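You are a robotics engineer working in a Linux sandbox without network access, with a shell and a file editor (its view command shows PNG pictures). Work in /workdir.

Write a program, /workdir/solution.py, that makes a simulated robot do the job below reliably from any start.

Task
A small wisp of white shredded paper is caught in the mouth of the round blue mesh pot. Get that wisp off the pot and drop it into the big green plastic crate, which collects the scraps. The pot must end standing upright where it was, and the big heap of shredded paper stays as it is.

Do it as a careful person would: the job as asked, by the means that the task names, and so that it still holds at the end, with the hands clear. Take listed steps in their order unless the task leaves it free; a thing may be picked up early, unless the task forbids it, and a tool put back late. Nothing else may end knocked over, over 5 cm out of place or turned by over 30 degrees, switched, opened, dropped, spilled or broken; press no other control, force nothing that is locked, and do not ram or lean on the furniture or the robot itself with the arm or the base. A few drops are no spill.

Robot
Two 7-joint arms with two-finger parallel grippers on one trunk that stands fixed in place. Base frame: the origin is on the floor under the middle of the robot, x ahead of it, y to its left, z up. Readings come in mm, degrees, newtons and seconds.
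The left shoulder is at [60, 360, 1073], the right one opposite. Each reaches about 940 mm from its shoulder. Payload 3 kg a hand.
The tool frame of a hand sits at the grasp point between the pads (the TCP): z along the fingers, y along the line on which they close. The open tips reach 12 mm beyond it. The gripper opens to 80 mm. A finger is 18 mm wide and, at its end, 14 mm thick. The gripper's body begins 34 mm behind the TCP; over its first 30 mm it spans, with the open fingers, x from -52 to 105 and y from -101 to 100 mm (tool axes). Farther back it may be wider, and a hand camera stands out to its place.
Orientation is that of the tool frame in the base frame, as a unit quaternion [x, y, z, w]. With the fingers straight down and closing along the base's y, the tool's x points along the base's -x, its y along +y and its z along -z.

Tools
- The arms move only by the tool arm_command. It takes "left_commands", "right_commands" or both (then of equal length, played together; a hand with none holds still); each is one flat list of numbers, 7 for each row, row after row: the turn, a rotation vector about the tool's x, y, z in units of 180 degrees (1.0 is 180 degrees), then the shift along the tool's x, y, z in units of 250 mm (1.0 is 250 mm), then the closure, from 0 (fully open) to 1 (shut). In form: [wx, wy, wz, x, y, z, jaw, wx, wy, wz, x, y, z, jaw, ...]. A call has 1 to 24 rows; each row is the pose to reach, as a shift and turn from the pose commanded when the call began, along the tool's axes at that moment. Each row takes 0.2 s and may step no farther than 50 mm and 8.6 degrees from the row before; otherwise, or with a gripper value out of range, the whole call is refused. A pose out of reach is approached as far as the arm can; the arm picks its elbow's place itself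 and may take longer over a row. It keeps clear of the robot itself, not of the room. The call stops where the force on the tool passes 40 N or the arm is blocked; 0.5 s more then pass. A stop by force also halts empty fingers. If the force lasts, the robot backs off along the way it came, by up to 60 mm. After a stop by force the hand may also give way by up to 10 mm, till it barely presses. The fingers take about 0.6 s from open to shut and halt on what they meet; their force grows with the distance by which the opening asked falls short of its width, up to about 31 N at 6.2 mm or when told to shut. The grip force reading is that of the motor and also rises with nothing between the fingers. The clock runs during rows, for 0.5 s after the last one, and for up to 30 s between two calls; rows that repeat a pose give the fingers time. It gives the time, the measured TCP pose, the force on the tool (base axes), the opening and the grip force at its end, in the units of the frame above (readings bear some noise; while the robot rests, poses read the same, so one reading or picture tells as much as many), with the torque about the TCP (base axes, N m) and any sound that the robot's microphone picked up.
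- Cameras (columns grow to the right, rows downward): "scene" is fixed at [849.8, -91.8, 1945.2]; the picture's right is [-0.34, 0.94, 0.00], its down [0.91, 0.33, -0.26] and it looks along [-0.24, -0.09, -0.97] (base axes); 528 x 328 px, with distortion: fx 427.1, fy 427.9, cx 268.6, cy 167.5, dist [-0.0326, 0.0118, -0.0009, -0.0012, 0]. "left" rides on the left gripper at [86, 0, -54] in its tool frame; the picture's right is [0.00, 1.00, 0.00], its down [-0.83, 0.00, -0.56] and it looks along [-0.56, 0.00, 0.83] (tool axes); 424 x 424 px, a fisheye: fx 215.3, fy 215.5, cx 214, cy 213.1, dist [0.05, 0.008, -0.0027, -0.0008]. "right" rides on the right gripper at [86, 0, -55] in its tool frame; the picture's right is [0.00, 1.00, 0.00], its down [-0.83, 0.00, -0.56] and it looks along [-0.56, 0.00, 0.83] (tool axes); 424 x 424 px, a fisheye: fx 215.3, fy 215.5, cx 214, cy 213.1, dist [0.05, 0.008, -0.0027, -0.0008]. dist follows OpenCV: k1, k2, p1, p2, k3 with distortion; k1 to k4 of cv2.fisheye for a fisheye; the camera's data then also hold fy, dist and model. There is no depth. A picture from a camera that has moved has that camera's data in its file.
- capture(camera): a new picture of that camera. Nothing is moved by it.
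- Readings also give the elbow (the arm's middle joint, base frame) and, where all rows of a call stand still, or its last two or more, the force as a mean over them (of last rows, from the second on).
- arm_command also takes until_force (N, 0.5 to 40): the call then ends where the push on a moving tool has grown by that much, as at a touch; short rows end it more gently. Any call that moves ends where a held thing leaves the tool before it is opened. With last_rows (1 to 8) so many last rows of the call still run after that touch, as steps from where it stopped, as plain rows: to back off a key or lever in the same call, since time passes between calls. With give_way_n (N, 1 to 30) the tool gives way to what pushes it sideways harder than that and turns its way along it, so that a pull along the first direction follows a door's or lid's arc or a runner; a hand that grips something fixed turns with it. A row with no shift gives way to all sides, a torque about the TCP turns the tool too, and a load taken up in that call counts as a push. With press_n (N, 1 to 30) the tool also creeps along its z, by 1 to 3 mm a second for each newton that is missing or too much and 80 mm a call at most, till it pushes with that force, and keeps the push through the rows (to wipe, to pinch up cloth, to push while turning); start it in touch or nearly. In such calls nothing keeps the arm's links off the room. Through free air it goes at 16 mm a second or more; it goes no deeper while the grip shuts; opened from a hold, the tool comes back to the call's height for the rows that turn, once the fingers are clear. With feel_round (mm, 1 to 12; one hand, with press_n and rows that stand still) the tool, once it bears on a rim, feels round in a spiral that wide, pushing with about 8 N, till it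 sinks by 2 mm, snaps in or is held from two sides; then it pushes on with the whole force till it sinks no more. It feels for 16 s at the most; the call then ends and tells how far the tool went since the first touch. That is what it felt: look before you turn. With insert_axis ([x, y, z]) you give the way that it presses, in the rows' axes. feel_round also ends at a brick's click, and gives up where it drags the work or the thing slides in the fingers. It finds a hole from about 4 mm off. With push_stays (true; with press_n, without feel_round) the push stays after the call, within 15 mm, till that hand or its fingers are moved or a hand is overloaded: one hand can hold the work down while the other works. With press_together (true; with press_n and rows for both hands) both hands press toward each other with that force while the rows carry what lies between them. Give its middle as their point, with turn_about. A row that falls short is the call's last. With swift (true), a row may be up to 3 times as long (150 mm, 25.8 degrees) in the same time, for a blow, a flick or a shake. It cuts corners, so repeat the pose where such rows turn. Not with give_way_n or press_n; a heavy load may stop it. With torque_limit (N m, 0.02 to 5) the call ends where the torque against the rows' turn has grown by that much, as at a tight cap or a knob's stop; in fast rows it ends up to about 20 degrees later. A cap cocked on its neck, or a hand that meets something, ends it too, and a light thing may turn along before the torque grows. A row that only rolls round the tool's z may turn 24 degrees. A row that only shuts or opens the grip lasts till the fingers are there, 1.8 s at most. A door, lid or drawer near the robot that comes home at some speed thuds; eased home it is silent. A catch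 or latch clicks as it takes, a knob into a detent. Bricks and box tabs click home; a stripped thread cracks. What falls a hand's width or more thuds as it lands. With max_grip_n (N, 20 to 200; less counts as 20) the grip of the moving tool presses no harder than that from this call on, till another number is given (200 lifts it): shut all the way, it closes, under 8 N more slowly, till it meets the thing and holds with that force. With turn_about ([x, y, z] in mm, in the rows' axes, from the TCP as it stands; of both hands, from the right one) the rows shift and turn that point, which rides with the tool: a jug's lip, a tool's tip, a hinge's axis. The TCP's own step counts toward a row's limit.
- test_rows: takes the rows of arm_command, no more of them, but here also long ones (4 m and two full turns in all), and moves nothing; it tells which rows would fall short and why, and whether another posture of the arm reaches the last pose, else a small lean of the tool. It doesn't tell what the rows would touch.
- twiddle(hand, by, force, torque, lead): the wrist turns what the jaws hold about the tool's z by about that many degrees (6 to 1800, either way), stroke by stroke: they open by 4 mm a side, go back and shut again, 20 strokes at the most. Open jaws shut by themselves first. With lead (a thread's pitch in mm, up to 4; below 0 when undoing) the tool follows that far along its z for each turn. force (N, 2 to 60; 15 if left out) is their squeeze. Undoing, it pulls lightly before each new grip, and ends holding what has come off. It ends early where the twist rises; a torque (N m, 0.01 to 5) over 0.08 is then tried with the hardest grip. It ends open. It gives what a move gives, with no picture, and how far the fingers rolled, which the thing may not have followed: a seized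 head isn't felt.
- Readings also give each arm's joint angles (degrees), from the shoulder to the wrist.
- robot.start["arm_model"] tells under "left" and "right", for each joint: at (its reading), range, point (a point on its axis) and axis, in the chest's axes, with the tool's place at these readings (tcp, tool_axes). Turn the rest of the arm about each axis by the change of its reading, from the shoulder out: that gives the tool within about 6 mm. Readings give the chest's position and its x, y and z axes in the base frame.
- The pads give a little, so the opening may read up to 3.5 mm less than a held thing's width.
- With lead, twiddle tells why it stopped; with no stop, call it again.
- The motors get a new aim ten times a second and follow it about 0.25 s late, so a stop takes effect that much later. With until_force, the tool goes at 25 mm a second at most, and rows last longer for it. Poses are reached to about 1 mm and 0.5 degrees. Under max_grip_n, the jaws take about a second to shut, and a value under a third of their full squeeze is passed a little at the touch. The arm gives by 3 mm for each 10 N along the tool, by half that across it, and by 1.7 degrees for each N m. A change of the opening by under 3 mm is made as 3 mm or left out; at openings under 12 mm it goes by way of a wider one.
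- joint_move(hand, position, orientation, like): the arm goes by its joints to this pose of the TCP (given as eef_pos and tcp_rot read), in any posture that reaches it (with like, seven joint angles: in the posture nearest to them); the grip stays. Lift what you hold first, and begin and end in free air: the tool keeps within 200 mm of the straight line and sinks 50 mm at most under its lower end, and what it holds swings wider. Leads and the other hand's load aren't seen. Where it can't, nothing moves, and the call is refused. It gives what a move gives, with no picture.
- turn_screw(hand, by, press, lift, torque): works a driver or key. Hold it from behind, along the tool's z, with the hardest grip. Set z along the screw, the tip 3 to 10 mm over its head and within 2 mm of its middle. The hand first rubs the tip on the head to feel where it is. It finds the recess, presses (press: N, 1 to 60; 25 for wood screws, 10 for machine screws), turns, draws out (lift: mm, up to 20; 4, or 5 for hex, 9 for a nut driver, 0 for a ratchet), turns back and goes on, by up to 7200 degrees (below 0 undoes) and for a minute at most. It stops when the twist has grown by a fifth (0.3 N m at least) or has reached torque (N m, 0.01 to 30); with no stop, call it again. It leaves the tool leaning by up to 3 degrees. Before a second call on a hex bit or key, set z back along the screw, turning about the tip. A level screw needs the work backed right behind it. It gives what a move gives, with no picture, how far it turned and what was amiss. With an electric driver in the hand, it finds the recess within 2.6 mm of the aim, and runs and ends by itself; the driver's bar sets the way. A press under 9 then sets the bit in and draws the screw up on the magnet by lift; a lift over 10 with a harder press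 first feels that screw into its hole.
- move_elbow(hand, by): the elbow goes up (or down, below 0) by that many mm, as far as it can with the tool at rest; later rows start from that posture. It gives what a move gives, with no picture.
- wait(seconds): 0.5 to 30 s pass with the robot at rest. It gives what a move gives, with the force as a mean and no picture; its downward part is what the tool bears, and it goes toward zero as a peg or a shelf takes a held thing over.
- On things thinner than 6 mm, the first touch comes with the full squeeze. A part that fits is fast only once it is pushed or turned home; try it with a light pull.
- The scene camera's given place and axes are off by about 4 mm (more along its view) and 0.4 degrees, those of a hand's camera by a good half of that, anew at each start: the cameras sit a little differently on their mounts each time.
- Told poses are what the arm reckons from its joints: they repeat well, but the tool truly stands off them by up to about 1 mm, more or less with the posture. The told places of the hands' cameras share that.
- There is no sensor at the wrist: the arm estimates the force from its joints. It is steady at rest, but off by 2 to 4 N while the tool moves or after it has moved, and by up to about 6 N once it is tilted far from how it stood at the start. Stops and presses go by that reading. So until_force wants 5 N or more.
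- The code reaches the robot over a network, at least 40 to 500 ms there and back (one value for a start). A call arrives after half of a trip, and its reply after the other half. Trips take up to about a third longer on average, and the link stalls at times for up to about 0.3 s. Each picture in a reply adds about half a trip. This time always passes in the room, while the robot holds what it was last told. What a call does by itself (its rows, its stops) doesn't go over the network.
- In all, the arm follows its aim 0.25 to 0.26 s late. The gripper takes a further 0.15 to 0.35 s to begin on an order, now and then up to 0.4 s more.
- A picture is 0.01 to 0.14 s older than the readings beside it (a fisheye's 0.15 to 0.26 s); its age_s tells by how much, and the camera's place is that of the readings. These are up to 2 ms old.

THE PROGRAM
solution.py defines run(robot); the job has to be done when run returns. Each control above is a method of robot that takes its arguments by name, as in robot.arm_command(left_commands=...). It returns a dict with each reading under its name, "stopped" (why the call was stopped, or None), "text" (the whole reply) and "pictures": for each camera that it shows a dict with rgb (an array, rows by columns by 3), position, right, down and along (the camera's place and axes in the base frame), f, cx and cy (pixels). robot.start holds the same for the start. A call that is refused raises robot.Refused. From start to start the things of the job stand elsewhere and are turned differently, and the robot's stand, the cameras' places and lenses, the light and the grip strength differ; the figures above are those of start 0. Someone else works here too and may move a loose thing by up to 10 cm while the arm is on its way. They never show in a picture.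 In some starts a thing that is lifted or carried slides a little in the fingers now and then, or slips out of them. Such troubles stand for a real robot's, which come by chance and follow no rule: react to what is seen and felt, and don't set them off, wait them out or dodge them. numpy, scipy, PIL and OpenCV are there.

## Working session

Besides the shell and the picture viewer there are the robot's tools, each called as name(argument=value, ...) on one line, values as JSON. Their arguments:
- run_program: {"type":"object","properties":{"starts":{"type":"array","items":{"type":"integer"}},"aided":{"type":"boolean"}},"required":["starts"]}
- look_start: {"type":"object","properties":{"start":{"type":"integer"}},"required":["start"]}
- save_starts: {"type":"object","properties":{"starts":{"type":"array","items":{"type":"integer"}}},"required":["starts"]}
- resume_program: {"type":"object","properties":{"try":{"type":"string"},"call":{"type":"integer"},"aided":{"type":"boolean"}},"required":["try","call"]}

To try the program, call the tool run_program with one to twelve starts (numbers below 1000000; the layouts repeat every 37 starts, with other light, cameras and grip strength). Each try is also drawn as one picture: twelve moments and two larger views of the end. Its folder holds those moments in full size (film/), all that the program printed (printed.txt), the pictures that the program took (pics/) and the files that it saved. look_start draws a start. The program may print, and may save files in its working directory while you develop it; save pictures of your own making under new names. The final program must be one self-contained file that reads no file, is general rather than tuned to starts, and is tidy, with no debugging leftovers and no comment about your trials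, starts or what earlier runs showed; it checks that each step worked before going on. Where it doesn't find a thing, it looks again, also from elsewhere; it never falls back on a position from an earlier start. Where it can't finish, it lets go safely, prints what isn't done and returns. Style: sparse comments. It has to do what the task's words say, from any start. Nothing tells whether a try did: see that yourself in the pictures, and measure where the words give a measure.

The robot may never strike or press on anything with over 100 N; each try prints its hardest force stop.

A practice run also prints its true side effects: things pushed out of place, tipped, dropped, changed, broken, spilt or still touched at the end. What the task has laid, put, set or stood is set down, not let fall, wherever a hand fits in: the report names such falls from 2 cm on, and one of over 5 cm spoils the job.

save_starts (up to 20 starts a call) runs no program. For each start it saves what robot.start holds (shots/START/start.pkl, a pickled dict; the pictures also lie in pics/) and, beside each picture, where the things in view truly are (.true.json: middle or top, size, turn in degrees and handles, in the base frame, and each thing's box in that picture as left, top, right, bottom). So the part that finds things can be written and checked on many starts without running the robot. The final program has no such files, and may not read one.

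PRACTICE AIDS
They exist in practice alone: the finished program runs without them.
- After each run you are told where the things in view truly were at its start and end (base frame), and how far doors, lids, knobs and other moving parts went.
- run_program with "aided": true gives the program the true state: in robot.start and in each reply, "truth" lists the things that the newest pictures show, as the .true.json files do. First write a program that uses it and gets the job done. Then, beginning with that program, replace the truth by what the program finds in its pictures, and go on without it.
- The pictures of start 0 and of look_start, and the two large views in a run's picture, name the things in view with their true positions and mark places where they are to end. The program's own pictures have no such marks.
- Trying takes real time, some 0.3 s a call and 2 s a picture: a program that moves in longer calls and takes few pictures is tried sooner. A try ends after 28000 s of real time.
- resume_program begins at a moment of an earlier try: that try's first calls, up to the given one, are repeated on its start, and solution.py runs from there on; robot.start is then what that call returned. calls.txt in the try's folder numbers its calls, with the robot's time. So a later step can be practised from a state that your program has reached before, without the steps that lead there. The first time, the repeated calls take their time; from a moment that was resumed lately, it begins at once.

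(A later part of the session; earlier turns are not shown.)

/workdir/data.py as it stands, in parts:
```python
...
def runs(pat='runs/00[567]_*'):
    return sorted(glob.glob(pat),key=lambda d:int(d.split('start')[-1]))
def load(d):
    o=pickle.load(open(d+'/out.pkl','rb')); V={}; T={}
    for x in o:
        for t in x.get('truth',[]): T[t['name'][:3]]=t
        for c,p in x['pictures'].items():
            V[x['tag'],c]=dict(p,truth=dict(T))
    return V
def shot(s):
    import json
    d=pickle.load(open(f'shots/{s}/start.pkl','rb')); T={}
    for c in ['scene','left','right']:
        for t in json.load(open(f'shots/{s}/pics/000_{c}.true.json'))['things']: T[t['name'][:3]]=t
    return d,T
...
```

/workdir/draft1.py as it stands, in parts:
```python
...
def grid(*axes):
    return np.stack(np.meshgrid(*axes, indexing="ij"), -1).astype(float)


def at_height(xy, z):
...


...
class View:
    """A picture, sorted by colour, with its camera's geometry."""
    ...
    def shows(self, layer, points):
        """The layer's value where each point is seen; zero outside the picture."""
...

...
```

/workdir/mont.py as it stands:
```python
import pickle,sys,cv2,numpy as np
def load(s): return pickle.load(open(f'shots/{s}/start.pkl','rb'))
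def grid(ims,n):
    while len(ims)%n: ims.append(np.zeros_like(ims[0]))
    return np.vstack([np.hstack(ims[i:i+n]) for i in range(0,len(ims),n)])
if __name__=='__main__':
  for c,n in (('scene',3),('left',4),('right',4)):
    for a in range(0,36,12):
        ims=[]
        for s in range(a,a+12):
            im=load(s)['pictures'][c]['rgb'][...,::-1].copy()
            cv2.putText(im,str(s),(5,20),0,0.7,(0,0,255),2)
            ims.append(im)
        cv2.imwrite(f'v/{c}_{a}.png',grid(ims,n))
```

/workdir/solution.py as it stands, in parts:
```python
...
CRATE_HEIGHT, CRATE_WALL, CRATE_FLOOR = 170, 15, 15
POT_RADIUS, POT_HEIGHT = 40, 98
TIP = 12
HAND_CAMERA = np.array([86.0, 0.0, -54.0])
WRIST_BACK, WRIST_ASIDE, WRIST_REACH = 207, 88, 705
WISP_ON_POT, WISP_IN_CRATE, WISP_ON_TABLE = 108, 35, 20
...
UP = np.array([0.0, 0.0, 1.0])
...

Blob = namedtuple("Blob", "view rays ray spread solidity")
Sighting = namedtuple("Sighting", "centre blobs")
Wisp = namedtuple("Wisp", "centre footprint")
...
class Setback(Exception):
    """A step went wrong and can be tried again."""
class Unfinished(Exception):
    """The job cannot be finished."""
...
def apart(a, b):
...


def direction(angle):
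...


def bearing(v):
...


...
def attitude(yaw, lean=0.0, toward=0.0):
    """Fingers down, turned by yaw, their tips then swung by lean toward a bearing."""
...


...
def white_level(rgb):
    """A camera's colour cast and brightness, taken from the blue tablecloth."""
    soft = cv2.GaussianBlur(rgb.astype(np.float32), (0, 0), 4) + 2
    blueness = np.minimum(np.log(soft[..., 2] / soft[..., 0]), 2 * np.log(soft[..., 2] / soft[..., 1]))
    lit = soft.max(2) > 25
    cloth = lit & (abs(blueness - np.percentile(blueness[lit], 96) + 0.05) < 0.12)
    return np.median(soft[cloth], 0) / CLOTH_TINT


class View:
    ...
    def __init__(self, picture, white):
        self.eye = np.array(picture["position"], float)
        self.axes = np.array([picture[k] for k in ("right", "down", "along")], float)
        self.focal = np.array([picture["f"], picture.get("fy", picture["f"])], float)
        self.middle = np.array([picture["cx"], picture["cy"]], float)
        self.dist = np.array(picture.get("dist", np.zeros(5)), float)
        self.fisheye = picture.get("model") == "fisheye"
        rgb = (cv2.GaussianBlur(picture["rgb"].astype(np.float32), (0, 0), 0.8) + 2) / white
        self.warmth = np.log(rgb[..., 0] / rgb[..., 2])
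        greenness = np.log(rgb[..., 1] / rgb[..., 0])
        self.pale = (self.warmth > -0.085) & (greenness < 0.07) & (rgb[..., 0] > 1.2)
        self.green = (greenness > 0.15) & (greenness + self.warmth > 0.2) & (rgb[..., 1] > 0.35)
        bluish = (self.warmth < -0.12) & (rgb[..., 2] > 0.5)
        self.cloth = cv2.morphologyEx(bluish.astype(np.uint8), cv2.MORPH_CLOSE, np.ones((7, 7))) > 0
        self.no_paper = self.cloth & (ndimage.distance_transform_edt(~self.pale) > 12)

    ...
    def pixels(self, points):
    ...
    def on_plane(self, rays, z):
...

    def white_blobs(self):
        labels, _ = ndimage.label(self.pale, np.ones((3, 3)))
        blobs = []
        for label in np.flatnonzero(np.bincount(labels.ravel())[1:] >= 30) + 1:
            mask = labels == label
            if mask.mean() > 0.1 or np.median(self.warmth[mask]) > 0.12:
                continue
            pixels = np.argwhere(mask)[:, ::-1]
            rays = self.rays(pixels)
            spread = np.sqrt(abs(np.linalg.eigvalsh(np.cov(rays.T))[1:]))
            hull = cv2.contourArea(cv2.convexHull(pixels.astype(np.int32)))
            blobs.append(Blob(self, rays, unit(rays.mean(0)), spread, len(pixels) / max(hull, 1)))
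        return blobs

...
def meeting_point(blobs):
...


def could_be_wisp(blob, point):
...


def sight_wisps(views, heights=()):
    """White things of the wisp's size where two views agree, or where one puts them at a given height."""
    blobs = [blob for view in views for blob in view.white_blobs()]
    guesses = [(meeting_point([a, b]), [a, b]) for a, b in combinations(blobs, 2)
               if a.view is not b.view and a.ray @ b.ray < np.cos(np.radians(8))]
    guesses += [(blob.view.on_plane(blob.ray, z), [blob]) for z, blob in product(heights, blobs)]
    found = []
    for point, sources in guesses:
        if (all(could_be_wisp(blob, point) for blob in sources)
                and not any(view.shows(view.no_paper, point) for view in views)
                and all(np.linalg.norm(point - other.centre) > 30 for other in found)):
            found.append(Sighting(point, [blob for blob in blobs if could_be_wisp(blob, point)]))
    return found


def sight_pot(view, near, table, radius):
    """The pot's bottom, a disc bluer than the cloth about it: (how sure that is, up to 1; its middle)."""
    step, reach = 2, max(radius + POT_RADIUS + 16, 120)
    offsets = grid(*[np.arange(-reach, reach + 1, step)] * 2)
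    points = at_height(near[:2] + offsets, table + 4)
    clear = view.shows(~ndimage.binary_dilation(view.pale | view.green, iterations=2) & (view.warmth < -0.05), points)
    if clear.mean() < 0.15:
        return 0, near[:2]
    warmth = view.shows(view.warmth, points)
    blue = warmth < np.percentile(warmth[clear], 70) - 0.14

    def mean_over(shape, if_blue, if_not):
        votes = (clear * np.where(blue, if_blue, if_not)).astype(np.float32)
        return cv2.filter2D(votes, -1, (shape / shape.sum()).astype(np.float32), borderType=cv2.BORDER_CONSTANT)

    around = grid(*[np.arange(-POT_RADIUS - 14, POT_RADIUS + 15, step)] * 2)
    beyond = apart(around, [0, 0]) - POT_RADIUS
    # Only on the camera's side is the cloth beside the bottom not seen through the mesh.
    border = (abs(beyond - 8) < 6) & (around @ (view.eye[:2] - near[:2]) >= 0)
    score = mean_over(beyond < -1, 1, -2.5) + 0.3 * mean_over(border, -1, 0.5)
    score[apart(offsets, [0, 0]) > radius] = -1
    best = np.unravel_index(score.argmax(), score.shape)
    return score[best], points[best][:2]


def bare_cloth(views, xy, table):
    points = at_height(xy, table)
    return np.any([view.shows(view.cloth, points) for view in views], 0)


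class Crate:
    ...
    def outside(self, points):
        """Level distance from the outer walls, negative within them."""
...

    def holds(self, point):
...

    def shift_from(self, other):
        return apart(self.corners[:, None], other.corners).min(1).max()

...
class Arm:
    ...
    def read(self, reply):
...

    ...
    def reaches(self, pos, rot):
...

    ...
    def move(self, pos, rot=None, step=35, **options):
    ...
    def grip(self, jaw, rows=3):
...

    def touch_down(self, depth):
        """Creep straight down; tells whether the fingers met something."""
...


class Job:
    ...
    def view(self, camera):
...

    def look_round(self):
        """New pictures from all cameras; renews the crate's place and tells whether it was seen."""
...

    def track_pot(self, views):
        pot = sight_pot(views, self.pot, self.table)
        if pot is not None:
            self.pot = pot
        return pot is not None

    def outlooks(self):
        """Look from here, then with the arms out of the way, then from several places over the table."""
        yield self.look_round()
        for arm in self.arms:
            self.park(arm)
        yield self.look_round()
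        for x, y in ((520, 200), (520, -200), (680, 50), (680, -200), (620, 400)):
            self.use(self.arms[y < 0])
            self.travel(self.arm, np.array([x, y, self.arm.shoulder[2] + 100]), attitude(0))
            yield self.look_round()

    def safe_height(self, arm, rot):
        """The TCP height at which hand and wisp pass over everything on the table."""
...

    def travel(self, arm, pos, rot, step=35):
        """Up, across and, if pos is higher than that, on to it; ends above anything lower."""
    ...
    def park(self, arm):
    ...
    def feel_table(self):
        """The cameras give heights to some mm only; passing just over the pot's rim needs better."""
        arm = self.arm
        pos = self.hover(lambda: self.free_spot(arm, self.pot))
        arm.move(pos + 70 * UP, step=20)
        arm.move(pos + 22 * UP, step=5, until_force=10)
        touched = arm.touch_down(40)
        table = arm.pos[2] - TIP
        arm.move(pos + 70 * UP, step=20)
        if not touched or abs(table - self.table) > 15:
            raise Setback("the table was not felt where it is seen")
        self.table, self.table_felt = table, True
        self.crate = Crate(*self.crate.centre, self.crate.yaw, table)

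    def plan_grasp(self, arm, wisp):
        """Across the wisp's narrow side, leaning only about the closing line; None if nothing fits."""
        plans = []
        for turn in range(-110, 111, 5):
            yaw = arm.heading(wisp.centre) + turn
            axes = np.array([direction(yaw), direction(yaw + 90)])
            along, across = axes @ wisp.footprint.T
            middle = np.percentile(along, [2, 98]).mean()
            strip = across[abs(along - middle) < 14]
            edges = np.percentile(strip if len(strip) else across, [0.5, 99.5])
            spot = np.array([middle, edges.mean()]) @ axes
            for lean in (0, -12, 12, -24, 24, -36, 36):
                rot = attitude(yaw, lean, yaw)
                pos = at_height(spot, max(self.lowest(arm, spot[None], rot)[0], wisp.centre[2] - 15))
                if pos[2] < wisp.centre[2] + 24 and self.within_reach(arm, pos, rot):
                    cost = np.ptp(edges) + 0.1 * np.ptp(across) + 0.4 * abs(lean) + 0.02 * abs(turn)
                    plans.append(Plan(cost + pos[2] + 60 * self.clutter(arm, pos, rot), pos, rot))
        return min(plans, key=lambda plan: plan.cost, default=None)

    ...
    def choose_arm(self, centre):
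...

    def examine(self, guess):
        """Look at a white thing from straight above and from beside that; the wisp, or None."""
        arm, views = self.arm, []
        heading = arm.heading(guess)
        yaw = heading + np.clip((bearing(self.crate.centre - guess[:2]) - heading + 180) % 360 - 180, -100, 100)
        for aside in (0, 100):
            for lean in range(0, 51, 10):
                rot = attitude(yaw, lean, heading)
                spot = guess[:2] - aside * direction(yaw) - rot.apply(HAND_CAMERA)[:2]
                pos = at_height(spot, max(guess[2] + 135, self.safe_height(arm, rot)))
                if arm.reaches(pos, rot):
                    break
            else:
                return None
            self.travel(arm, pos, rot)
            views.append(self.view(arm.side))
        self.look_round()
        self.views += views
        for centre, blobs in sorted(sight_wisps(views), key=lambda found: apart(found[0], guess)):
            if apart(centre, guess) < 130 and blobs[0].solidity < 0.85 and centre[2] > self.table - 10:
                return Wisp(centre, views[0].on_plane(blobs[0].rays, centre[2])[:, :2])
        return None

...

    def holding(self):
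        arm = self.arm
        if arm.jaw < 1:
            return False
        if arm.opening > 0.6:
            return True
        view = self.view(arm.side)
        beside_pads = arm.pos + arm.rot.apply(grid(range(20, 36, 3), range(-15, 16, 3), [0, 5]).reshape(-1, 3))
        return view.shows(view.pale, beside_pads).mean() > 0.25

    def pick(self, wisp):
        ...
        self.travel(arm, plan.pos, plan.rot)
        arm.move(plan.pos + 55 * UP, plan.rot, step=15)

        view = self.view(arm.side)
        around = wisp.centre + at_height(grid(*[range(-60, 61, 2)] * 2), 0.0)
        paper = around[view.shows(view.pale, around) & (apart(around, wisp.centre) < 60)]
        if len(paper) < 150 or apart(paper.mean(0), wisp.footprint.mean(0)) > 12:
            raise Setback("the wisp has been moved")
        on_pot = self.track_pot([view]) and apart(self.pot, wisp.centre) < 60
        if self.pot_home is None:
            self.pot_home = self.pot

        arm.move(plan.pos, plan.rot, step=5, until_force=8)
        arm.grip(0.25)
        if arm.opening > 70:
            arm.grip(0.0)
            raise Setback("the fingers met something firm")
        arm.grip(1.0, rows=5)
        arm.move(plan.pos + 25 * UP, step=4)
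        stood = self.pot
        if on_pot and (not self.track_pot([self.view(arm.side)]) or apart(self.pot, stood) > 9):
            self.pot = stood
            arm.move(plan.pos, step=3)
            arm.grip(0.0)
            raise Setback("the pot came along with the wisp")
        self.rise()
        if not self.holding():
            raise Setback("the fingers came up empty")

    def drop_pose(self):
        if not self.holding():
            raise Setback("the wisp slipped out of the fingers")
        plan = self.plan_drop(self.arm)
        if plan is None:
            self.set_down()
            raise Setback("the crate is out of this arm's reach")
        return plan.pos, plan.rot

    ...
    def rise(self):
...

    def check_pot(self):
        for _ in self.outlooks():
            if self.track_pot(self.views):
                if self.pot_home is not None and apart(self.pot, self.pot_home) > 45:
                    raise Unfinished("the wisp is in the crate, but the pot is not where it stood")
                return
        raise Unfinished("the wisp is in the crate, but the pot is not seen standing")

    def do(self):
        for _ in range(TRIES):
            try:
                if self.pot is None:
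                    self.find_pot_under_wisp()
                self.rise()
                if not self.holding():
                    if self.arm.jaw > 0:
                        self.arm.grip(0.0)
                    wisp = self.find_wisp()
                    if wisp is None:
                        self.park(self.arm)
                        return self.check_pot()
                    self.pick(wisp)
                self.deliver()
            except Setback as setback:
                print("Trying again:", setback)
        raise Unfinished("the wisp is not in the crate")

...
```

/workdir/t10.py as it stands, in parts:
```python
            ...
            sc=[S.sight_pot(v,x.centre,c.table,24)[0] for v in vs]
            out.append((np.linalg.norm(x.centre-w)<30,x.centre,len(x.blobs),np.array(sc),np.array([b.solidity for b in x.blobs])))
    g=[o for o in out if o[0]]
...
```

View /workdir/v/a.png

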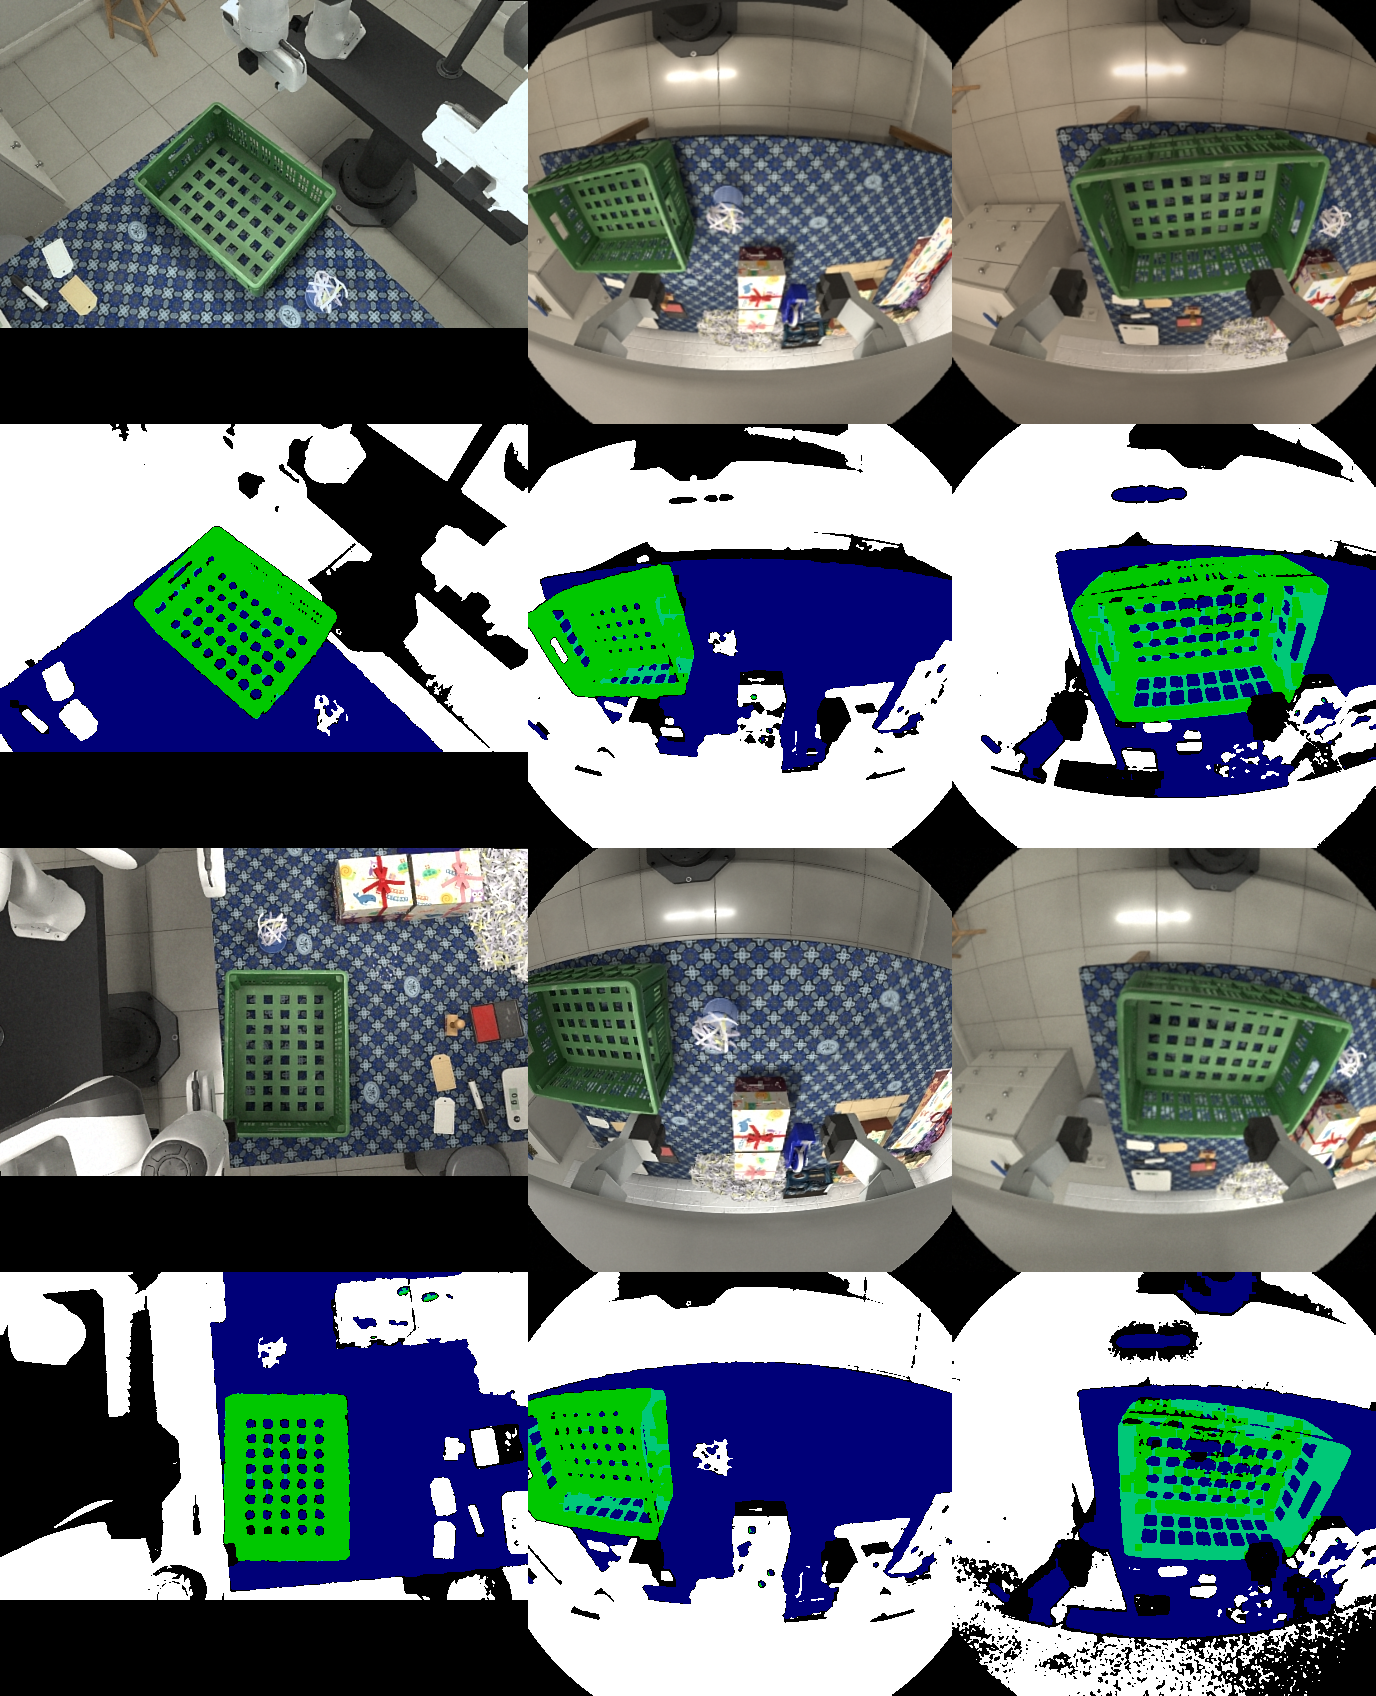

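```bash
cd /workdir && cat > t12.py <<'EOF'
import time,sys,glob,cv2
from data import load,runs,shot
import numpy as np, solution as S
np.set_printoptions(precision=3,suppress=True,linewidth=220)
def wl(rgb,pct=98.5,win=0.08,it=6,sig=4):
    soft = cv2.GaussianBlur(rgb.astype(np.float32), (0, 0), sig) + 2
    blueness = np.minimum(np.log(soft[..., 2] / soft[..., 0]), 2 * np.log(soft[..., 2] / soft[..., 1]))
    lit = soft.max(2) > 25
    level=np.percentile(blueness[lit],pct)
    for _ in range(it):
        cloth = lit & (abs(blueness - level) < win)
        level=np.median(blueness[cloth])
    return np.median(soft[cloth], 0) / S.CLOTH_TINT
D=[]
for s in sorted(int(d.split('/')[1]) for d in glob.glob('shots/*')):
    d,T=shot(s); w=np.array(T['wis']['centre'])
    for c in('scene','left','right'):
        p=d['pictures'][c]; v=S.View(p,np.ones(3)*80)
        P=w+S.at_height(S.grid(*[np.arange(-24,25,3.)]*2),0.)
        rgb=np.dstack([v.shows(p['rgb'][...,j],P) for j in range(3)]).reshape(-1,3).astype(float)
        o=np.argsort(-rgb[:,0])[:60]; col=np.median(rgb[o],0)+2
        ok=col[0]>120 and col[1]/col[0]<1.15
        D.append((s,c,p['rgb'],col if ok else None))
for name,f in (('old',S.white_level),('a',wl),('b',lambda r:wl(r,98.5,0.06)),('c',lambda r:wl(r,99,0.08)),('d',lambda r:wl(r,98,0.1)),('e',lambda r:wl(r,98.5,0.08,3)),('f',lambda r:wl(r,98.5,0.08,6,3))):
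    print(name)
    for cam in('scene','left','right'):
        A=[]
        for s,c,rgb,col in D:
            if c==cam and col is not None:
                n=np.log(col/f(rgb)); A.append([n[0],n[0]-n[2],n[1]-n[0]])
        A=np.array(A); print('  ',cam,len(A),'mean',A.mean(0),'sd',A.std(0),'p3',np.percentile(A,3,0),'p97',np.percentile(A,97,0),'min',A.min(0))
EOF
python t12.py
```

```text
old
   scene 100 mean [ 1.155 -0.018 -0.009] sd [0.077 0.031 0.017] p3 [ 1.03  -0.077 -0.032] p97 [1.273 0.025 0.03 ] min [ 0.736 -0.128 -0.035]
   left 100 mean [ 1.114  0.    -0.015] sd [0.061 0.032 0.015] p3 [ 0.978 -0.051 -0.035] p97 [1.224 0.057 0.016] min [ 0.959 -0.081 -0.079]
   right 98 mean [ 1.118 -0.057 -0.003] sd [0.06  0.034 0.017] p3 [ 1.019 -0.149 -0.025] p97 [ 1.24  -0.016  0.043] min [ 1.003 -0.189 -0.036]
a
   scene 100 mean [ 1.151 -0.019 -0.01 ] sd [0.079 0.03  0.018] p3 [ 1.015 -0.083 -0.033] p97 [1.271 0.03  0.032] min [ 0.749 -0.132 -0.039]
   left 100 mean [ 1.098 -0.007 -0.014] sd [0.061 0.032 0.015] p3 [ 0.969 -0.057 -0.034] p97 [1.202 0.051 0.017] min [ 0.934 -0.093 -0.077]
   right 98 mean [ 1.125 -0.039 -0.011] sd [0.064 0.024 0.014] p3 [ 1.02  -0.091 -0.03 ] p97 [1.249 0.001 0.018] min [ 1.007 -0.125 -0.042]
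b
   scene 100 mean [ 1.186  0.003 -0.017] sd [0.089 0.041 0.019] p3 [ 1.041 -0.078 -0.042] p97 [1.318 0.074 0.029] min [ 0.809 -0.128 -0.049]
   left 100 mean [ 1.147  0.02  -0.022] sd [0.081 0.044 0.016] p3 [ 0.986 -0.045 -0.049] p97 [1.274 0.11  0.012] min [ 0.965 -0.071 -0.089]
   right 98 mean [ 1.128 -0.033 -0.013] sd [0.073 0.026 0.015] p3 [ 1.016 -0.082 -0.035] p97 [1.291 0.021 0.018] min [ 0.99  -0.11  -0.043]
c
   scene 100 mean [ 1.157 -0.015 -0.011] sd [0.082 0.033 0.018] p3 [ 1.018 -0.082 -0.033] p97 [1.281 0.043 0.031] min [ 0.76  -0.132 -0.041]
   left 100 mean [ 1.106 -0.003 -0.015] sd [0.065 0.034 0.015] p3 [ 0.969 -0.055 -0.036] p97 [1.214 0.062 0.016] min [ 0.946 -0.087 -0.079]
   right 98 mean [ 1.128 -0.037 -0.011] sd [0.066 0.025 0.014] p3 [ 1.022 -0.088 -0.031] p97 [1.263 0.005 0.018] min [ 1.007 -0.123 -0.042]
d
   scene 100 mean [ 1.136 -0.028 -0.007] sd [0.076 0.027 0.017] p3 [ 1.007 -0.082 -0.028] p97 [1.249 0.011 0.032] min [ 0.711 -0.13  -0.038]
   left 100 mean [ 1.088 -0.013 -0.012] sd [0.054 0.029 0.014] p3 [ 0.972 -0.059 -0.034] p97 [1.188 0.033 0.017] min [ 0.915 -0.104 -0.074]
   right 98 mean [ 1.128 -0.042 -0.009] sd [0.061 0.025 0.014] p3 [ 1.025 -0.103 -0.03 ] p97 [ 1.247 -0.003  0.02 ] min [ 1.006 -0.134 -0.042]
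e
   scene 100 mean [ 1.203  0.014 -0.019] sd [0.092 0.045 0.019] p3 [ 1.044 -0.059 -0.046] p97 [1.356 0.087 0.026] min [ 0.825 -0.12  -0.051]
   left 100 mean [ 1.176  0.037 -0.026] sd [0.084 0.046 0.017] p3 [ 1.006 -0.033 -0.051] p97 [1.304 0.127 0.01 ] min [ 0.977 -0.057 -0.095]
   right 98 mean [ 1.145 -0.025 -0.015] sd [0.076 0.029 0.015] p3 [ 1.029 -0.078 -0.04 ] p97 [1.318 0.039 0.016] min [ 1.008 -0.088 -0.047]
f
   scene 100 mean [ 1.259  0.046 -0.027] sd [0.108 0.062 0.022] p3 [ 1.057 -0.051 -0.058] p97 [1.418 0.132 0.02 ] min [ 0.906 -0.107 -0.065]
   left 100 mean [ 1.203  0.053 -0.03 ] sd [0.092 0.051 0.018] p3 [ 1.    -0.035 -0.056] p97 [1.34  0.145 0.009] min [ 0.971 -0.05  -0.098]
   right 98 mean [ 1.157 -0.021 -0.016] sd [0.092 0.039 0.017] p3 [ 1.023 -0.082 -0.046] p97 [1.413 0.088 0.018] min [ 1.008 -0.088 -0.055]
```

```bash
cd /workdir && python - <<'EOF'
s=open('solution.py').read()
a='''    cloth = lit & (abs(blueness - np.percentile(blueness[lit], 96) + 0.05) < 0.12)
'''
b='''    level = np.percentile(blueness[lit], 98.5)
    for _ in range(6):
        cloth = lit & (abs(blueness - level) < 0.08)
        level = np.median(blueness[cloth])
'''
if a in s: s=s.replace(a,b); open('solution.py','w').write(s); print('patched')
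else: print('already' if b in s else 'missing')
EOF
cat > t13.py <<'EOF'
from data import load,runs,shot
import numpy as np, solution as S, cv2
from mont import grid
np.set_printoptions(precision=2,suppress=True,linewidth=220)
keys=[('start','scene'),('start','left'),('hi','left'),('top','left'),('mid','left'),('low','left')]
H={k:np.zeros((2,120,120)) for k in keys}
for d in runs():
    V=load(d); W={c:S.white_level(V['start',c]['rgb']) for c in('scene','left','right')}
    T=V['top','left']['truth']; w=np.array(T['wis']['centre'])
    for k in keys:
        v=S.View(V[k],W[k[1]]); rgb=(cv2.GaussianBlur(V[k]['rgb'].astype(np.float32),(0,0),0.8)+2)/W[k[1]]; L=np.log(rgb[...,0])
        Pw=w+S.at_height(S.grid(*[np.arange(-25,25,.7)]*2),0.)
        Pc=S.at_height(w[:2]+S.grid(np.arange(-90,90,1.5),np.arange(110,230,1.5)),760.)
        for i,P in enumerate((Pw,Pc)):
            H[k][i]+=np.histogram2d(v.shows(L,P).ravel(),v.shows(v.warmth,P).ravel(),120,[[-0.6,1.8],[-0.4,0.2]])[0]
ims=[]
for k in keys:
    h=np.log1p(H[k]); h=h/h.max((1,2),keepdims=True)*255
    im=cv2.resize(np.dstack([h[1],h[0],h[0]*0]).astype(np.uint8)[::-1],None,fx=4,fy=4,interpolation=0)
    for x in(-0.3,-0.2,-0.1,0,0.1): cv2.line(im,(int((x+.4)*800),0),(int((x+.4)*800),480),(90,90,90)); cv2.putText(im,str(x),(int((x+.4)*800),470),0,.4,(255,255,255))
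    for y in(0,.5,1,1.5): cv2.line(im,(0,int(480-(y+.6)*200)),(480,int(480-(y+.6)*200)),(90,90,90)); cv2.putText(im,str(y),(0,int(480-(y+.6)*200)),0,.4,(255,255,255))
    cv2.putText(im,str(k),(5,15),0,.5,(255,255,255)); ims.append(im)
cv2.imwrite('v/a.png',grid(ims,3))
EOF
python t13.py
```

```text
patched
```

View /workdir/v/a.png

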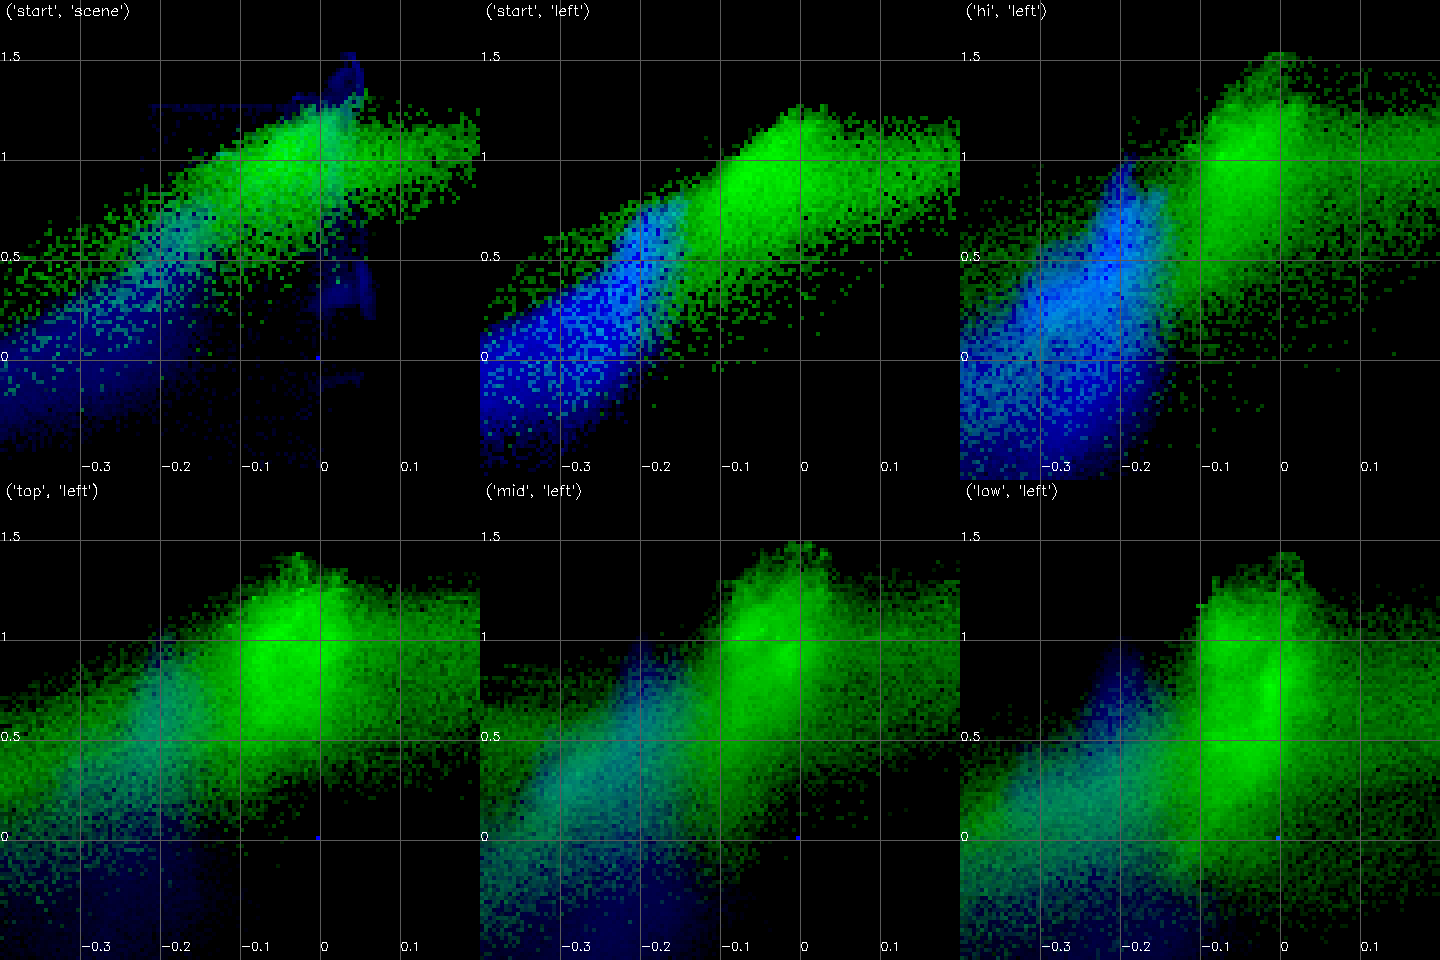

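```bash
cd /workdir && python - <<'EOF'
s=open('solution.py').read()
def sub(a,b,new):
    global s
    i=s.index(a); j=s.index(b,i); s=s[:i]+new+s[j:]
def rep(a,b):
    global s
    assert s.count(a)==1,(a,s.count(a)); s=s.replace(a,b)
rep("self.warmth > -0.085","self.warmth > -0.11")
rep("self.warmth < -0.12)","self.warmth < -0.13)")
sub("def sight_wisps","def sight_pot",'''def sight_wisps(views, heights=()):
    """White things of the wisp's size: where two views agree, then where one puts them at a given height."""
    blobs = [blob for view in views for blob in view.white_blobs()]
    points = []
    for a, b in combinations(blobs, 2):
        if a.view is not b.view and a.ray @ b.ray < np.cos(np.radians(8)):
            point = meeting_point([a, b])
            if could_be_wisp(a, point) and could_be_wisp(b, point):
                points.append(meeting_point([blob for blob in blobs if could_be_wisp(blob, point)] + [a, b]))
    for z, blob in product(heights, blobs):
        point = blob.view.on_plane(blob.ray, z)
        if blob.ragged and could_be_wisp(blob, point) and not any(view.shows(view.no_paper, point) for view in views):
            points.append(point)
    found = []
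    for point in points:
        if all(np.linalg.norm(point - other.centre) > 45 for other in found):
            found.append(Sighting(point, [blob for blob in blobs if could_be_wisp(blob, point)]))
    return found


''')
rep('"view rays ray spread solidity"','"view rays ray spread ragged"')
rep("len(pixels) / max(hull, 1)))","len(pixels) < 0.9 * hull))")
open('solution.py','w').write(s)
EOF
sed -i 's/np.array(\[b.solidity for b in x.blobs\])/[b.ragged for b in x.blobs]/; s/-w)<30/-w)<45/' t10.py; python t10.py
cat > t14.py <<'EOF'
from data import load,runs,shot
import numpy as np, solution as S, cv2
np.set_printoptions(precision=2,suppress=True,linewidth=220)
E={}
def sol(b):
    px=b.view.pixels(b.view.eye+b.rays*100); return len(px)/cv2.contourArea(cv2.convexHull(np.round(px).astype(np.int32)))
for d in runs():
    V=load(d); W={c:S.white_level(V['start',c]['rgb']) for c in('scene','left','right')}
    v={k:S.View(p,W[k[1]]) for k,p in V.items()}; T=V['top','left']['truth']
    f=S.sight_wisps([v['top','left'],v['hi','left']]); g=[x for x in f if np.linalg.norm(x[0]-T['wis']['centre'])<30]
    E.setdefault('wisp near',[]).append([*(g[0][0]-T['wis']['centre']),sol(g[0][1][0]),*(g[0][1][0].spread*190),len(f)] if g else [np.nan]*7)
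    w=np.array(V['out','left']['truth']['wis']['centre']); t=T['del']; c=S.Crate(*t['centre'][:2],t['yaw'],760)
    for k in('open','out'):
      x=v[k,'left']; g=[b for b in x.white_blobs() if S.could_be_wisp(b,x.on_plane(b.ray,795)) and c.outside(x.on_plane(b.ray,795))<-25]
      E.setdefault('crate '+k,[]).append([*(x.on_plane(g[0].ray,795)-w),c.outside(x.on_plane(g[0].ray,930)),sol(g[0]),*(g[0].spread*np.linalg.norm(x.eye-w)),len(g)] if g else [np.nan]*8)
    x=v['over','left']
    p=[S.sight_pot(v[k,'left'],np.array(T['pen']['centre']),760,30) for k in('low','at','lift','up')]
    E.setdefault('pot diffs',[]).append([*(p[2][1]-p[0][1]),*(p[3][1]-p[0][1]),*(p[2][1]-p[1][1]),*[q[0] for q in p]])
for k,a in E.items():
    a=np.array(a,float); print(k,'missing',list(np.flatnonzero(np.isnan(a[:,0]))+1),'\n mean',np.nanmean(a,0),'\n sd',np.nanstd(a,0),'\n min',np.nanmin(a,0),'\n max',np.nanmax(a,0))
EOF
python t14.py
```

```text
4 weak [(np.True_, array([673.94, 207.75, 874.2 ]), 3, array([ 0.17, -0.49,  0.27], dtype=float32), [True, True, True])]
7 false (array([1164.46,  469.97,  863.56]), 1, array([0.  , 0.53, 0.  ]), [True])
19 weak [(np.True_, array([627.41, 103.5 , 877.27]), 3, array([0.26, 0.05, 0.27], dtype=float32), [True, True, True])]
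20 weak [(np.True_, array([623.68, 155.87, 873.58]), 3, array([ 0.33, -0.07,  0.29], dtype=float32), [True, True, True])]
21 false (array([1167.97,  416.4 ,  860.21]), 1, array([0.78, 0.84, 0.  ]), [True])
22 weak [(np.True_, array([674.42, 202.03, 878.49]), 3, array([-0.04, -0.34,  0.23], dtype=float32), [True, True, True])]
25 weak [(np.True_, array([680.56, 161.13, 880.84]), 3, array([-0.04, -0.03,  0.32], dtype=float32), [True, True, False])]
27 weak [(np.True_, array([676.56, 208.34, 866.87]), 3, array([ 0.13, -0.31,  0.21], dtype=float32), [True, True, False])]
34 false (array([1137.04,  465.09,  863.68]), 1, array([0.71, 0.29, 0.  ]), [True])
5014 weak [(np.True_, array([631.61, 105.07, 880.01]), 2, array([-0.14,  0.1 ,  0.27], dtype=float32), [True, True])]
5015 weak [(np.True_, array([623.34, 154.19, 875.46]), 2, array([-0.04, -0.03,  0.16], dtype=float32), [True, True])]
5017 weak [(np.True_, array([677.74, 206.13, 870.53]), 3, array([0.2, 0.1, 0.1], dtype=float32), [True, True, True])]
5020 weak [(np.True_, array([675.1 , 154.69, 873.89]), 3, array([ 0.21, -1.  ,  0.34], dtype=float32), [True, True, True])]
5026 false (array([1163.23,  439.37,  864.8 ]), 1, array([0.83, 0.6 , 0.  ]), [True])
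5032 false (array([1202.73,  423.45,  857.95]), 1, array([0.57, 0.75, 0.  ]), [True])
5040 weak [(np.True_, array([674.89, 205.42, 868.1 ]), 3, array([ 0.09, -0.52,  0.28], dtype=float32), [True, True, False])]
5041 false (array([1189.64,  411.82,  861.4 ]), 1, array([0.59, 0.66, 0.  ]), [True])
5048 false (array([1232.08,  413.78,  863.27]), 1, array([0.5 , 0.67, 0.  ]), [True])
5051 weak [(np.True_, array([625.75, 103.67, 869.72]), 3, array([0.26, 0.19, 0.07], dtype=float32), [True, True, True])]
5051 false (array([1144.96,  365.57,  863.79]), 1, array([0.  , 0.74, 0.  ]), [True])
5054 weak [(np.True_, array([679.79, 207.71, 873.58]), 3, array([0.24, 0.23, 0.18], dtype=float32), [True, True, True])]
5058 false (array([1173.85,  409.67,  864.94]), 1, array([0.  , 0.79, 0.  ]), [True])
[ 0.04 -2.67 -0.21 -5.55 -3.55 -3.37  5.95  0.78  1.35]
[2.24 2.36 0.46 2.35 4.71 2.91 9.28 0.25 0.29]
[ -5.15  -7.88  -1.96 -11.52 -16.4   -9.23 -34.53   0.16   0.76]
[ 5.88  2.97  0.94  3.27 12.63  4.75 37.33  0.97  2.24]
wisp near missing [] 
 mean [-1.76  1.16 10.39  0.59 19.37 21.11  1.  ] 
 sd [1.51 2.46 3.45 0.02 0.37 0.5  0.  ] 
 min [-5.16 -2.36  2.08  0.55 18.44 19.12  1.  ] 
 max [ 0.82  6.55 19.2   0.64 20.07 21.95  1.  ]
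crate open missing [] 
 mean [  1.3    4.25   2.89 -36.83   0.65  16.42  21.88   1.  ] 
 sd [2.09 3.42 0.52 7.06 0.03 1.1  1.   0.  ] 
 min [ -2.59  -0.93   2.   -51.44   0.57  11.66  17.9    1.  ] 
 max [  6.96  11.8    4.   -21.45   0.71  17.66  23.03   1.  ]
crate out missing [] 
 mean [  0.16   2.77   2.89 -59.62   0.71  16.6   22.7    1.  ] 
 sd [2.1  2.55 0.52 8.02 0.03 0.73 0.44 0.  ] 
 min [ -3.84  -1.08   2.   -76.51   0.63  13.05  21.56   1.  ] 
 max [  5.41   8.3    4.   -44.26   0.77  17.45  23.3    1.  ]
pot diffs missing [] 
 mean [-0.11 -0.56 -0.39 -1.5  -1.22  0.89  0.74  0.95  0.94  0.97] 
 sd [1.15 1.3  1.14 1.36 1.51 2.18 0.06 0.03 0.05 0.03] 
 min [-2.   -4.   -2.   -4.   -4.   -2.    0.53  0.88  0.8   0.86] 
 max [2.   2.   2.   2.   2.   6.   0.82 1.   1.   1.  ]
```

```bash
cd /workdir && python - <<'EOF'
s=open('solution.py').read()
def sub(a,b,new):
    global s
    i=s.index(a); j=s.index(b,i); s=s[:i]+new+s[j:]
def rep(a,b):
    global s
    assert s.count(a)==1,(a,s.count(a)); s=s.replace(a,b)
rep('''    def shift_from(self, other):''','''    def shows_wisp(self, view):
        """Whether the view sees the wisp on the crate's floor, through its open top."""
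        return any(blob.ragged and self.outside(view.on_plane(blob.ray, self.rim)) < -CRATE_WALL
                   and self.holds(point := view.on_plane(blob.ray, self.table + WISP_IN_CRATE))
                   and could_be_wisp(blob, point) for blob in view.white_blobs())

    def shift_from(self, other):''')
sub("    def track_pot","    def outlooks",'''    def track_pot(self, views, radius=130):
        """Renew the pot's place from those views that are near enough; tells whether it was seen."""
        near = [view for view in views if np.linalg.norm(view.eye - at_height(self.pot, self.table)) < 450]
        sure, middle = max((sight_pot(view, self.pot, self.table, radius) for view in near),
                           key=lambda found: found[0], default=(0, None))
        if sure > 0.3:
            self.pot = middle
        return sure > 0.3

''')
sub("    def examine","    def holding",'''    def look_at(self, point, aside):
        """A picture from the hand, over the point or that far beside it, away from the crate."""
        arm = self.arm
        heading = arm.heading(point)
        yaw = heading + np.clip((bearing(self.crate.centre - point[:2]) - heading + 180) % 360 - 180, -100, 100)
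        for lean in range(0, 51, 10):
            rot = attitude(yaw, lean, heading)
            spot = point[:2] - aside * direction(yaw) - rot.apply(HAND_CAMERA)[:2]
            pos = at_height(spot, max(point[2] + 135, self.safe_height(arm, rot)))
            if arm.reaches(pos, rot):
                break
        self.travel(arm, pos, rot)
        return self.view(arm.side)

    def at_pot_height(self, point):
        return abs(point[2] - self.table - WISP_ON_POT) < 40

    def examine(self, guess):
        """Look at a white thing closely, from two places; the wisp, or None."""
        views = [self.look_at(guess, aside) for aside in (0, 100)]
        self.look_round()
        self.views += views
        for centre, blobs in sorted(sight_wisps(views), key=lambda found: apart(found.centre, guess)):
            if apart(centre, guess) < 130 and blobs[0].ragged and centre[2] > self.table - 10:
                if self.at_pot_height(centre) and apart(centre, self.pot) > 30:
                    self.pot = centre[:2]
                return Wisp(centre, blobs[0].view.on_plane(blobs[0].rays, centre[2])[:, :2])
        return None

    def nearby_wisps(self, *heights):
        """Where the last pictures may show the wisp, within the arms' range."""
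        places = [found.centre for found in sight_wisps(self.views, [self.table + z for z in heights])]
        return [place for place in places if self.table - 15 < place[2] < self.crate.rim + 40
                and min(apart(place, arm.shoulder) for arm in self.arms) < ARM_RANGE]

    def find_pot_under_wisp(self):
        for seen in self.outlooks():
            for place in filter(self.at_pot_height, self.nearby_wisps(WISP_ON_POT) if seen else []):
                if max(sight_pot(view, place, self.table, 24)[0] for view in self.views) > 0.12:
                    self.pot, self.last_place = place[:2], place
                    return
        raise Unfinished("the crate, or the pot with the wisp, was not found")

    def find_wisp(self):
        """The wisp wherever it lies now; None if that is in the crate."""
        for _ in self.outlooks():
            places = [place for place in self.nearby_wisps(WISP_ON_POT, WISP_ON_TABLE)
                      if apart(place, self.last_place) < 400]
            in_crate = any(map(self.crate.holds, places)) or any(map(self.crate.shows_wisp, self.views[1:]))
            if in_crate and all(apart(place, self.pot) > 50 for place in places):
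                return None
            for place in sorted(places, key=lambda place: np.linalg.norm(place - self.last_place))[:2]:
                self.choose_arm(place)
                if not self.table_felt:
                    self.feel_table()
                wisp = self.examine(place)
                if wisp and apart(wisp.centre, place) > 30:
                    wisp = self.examine(wisp.centre)
                if wisp:
                    self.last_place = wisp.centre
                    return None if self.crate.holds(wisp.centre) else wisp
        raise Unfinished("the wisp is nowhere to be seen")

''')
rep("TIP = 12\n","TIP = 12\nARM_RANGE = 900\n")
rep("wisp.centre[2] - 15))","wisp.centre[2] - 10))")
sub("        on_pot = self.track_pot","    def drop_pose",'''        on_pot = self.track_pot([view]) and apart(self.pot, wisp.centre) < 60
        stood = self.pot
        if self.pot_home is None:
            self.pot_home = stood

        arm.move(plan.pos, plan.rot, step=5, until_force=8)
        arm.grip(0.25)
        if arm.opening > 70:
            arm.grip(0.0)
            raise Setback("the fingers met something firm")
        arm.grip(1.0, rows=5)
        for lift in (25, 55):
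            arm.move(plan.pos + lift * UP, step=4)
            if on_pot and self.track_pot([self.view(arm.side)], 50) and apart(self.pot, stood) > 8:
                arm.move(plan.pos, step=3)
                arm.grip(0.0)
                raise Setback("the pot came along with the wisp")
        self.rise()
        if not self.holding():
            raise Setback("the fingers came up empty")

''')
sub("    def check_pot","    def do(",'''    def check_pot(self):
        for aside in (100, 0, 180):
            view = self.look_at(at_height(self.pot, self.table + POT_HEIGHT), aside)
            standing = self.track_pot([view]) and rim_above(view, self.pot, self.table)
            if standing:
                break
        self.park(self.arm)
        if not standing:
            raise Unfinished("the wisp is in the crate, but the pot is not seen standing")
        if self.pot_home is not None and apart(self.pot, self.pot_home) > 45:
            raise Unfinished("the wisp is in the crate, but the pot is not where it stood")

''')
rep('''                        self.arm.grip(0.0)
                    wisp = self.find_wisp()
                    if wisp is None:
                        self.park(self.arm)
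''','''                        self.last_place = self.arm.pos
                        self.arm.grip(0.0)
                    wisp = self.find_wisp()
                    if wisp is None:
''')
rep("def bare_cloth",'''def rim_above(view, middle, table):
    """Whether the pot's blue rim is seen all round, upright over its bottom."""
    rays = direction(np.arange(0, 360, 6)).T
    points = at_height(middle + rays[:, None] * np.arange(POT_RADIUS - 7, POT_RADIUS + 6)[:, None], table + POT_HEIGHT)
    return view.shows(view.warmth < -0.3, points).any(1).mean() > 0.9


def bare_cloth''')
rep("        arm.move(pos + 22 * UP, step=5, until_force=10)\n        touched = arm.touch_down(40)","        arm.move(pos + 28 * UP, step=5, until_force=10)\n        touched = arm.touch_down(42)")
rep("abs(table - self.table) > 15","abs(table - self.table) > 22")
open('solution.py','w').write(s)
EOF
cat > t15.py <<'EOF'
from data import load,runs,shot
import numpy as np, solution as S, cv2
from solution import *
np.set_printoptions(precision=2,suppress=True,linewidth=220)
def frac(view,middle,table,th):
    rays = direction(np.arange(0, 360, 6)).T
    points = at_height(middle + rays[:, None] * np.arange(POT_RADIUS - 7, POT_RADIUS + 6)[:, None], table + POT_HEIGHT)
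    return view.shows((view.warmth < th)|view.pale, points).any(1).mean()
A=[]
for d in runs():
    V=load(d); W=S.white_level(V['start','left']['rgb']); v=S.View(V['up','left'],W); c=np.array(V['top','left']['truth']['pen']['centre'])
    p=S.sight_pot(v,c,760,30)[1]
    A.append([frac(v,p+o,760,th) for th in(-0.3,-0.35,-0.4) for o in([0,0],[60,30],[-30,50])])
A=np.array(A); print(A.mean(0),A.min(0),A.max(0),sep='\n')
EOF
python t15.py
```

```text
[1.   0.85 0.74 1.   0.8  0.7  1.   0.77 0.68]
[0.97 0.75 0.68 0.95 0.73 0.67 0.93 0.72 0.63]
[1.   0.93 0.87 1.   0.85 0.82 1.   0.82 0.72]
```

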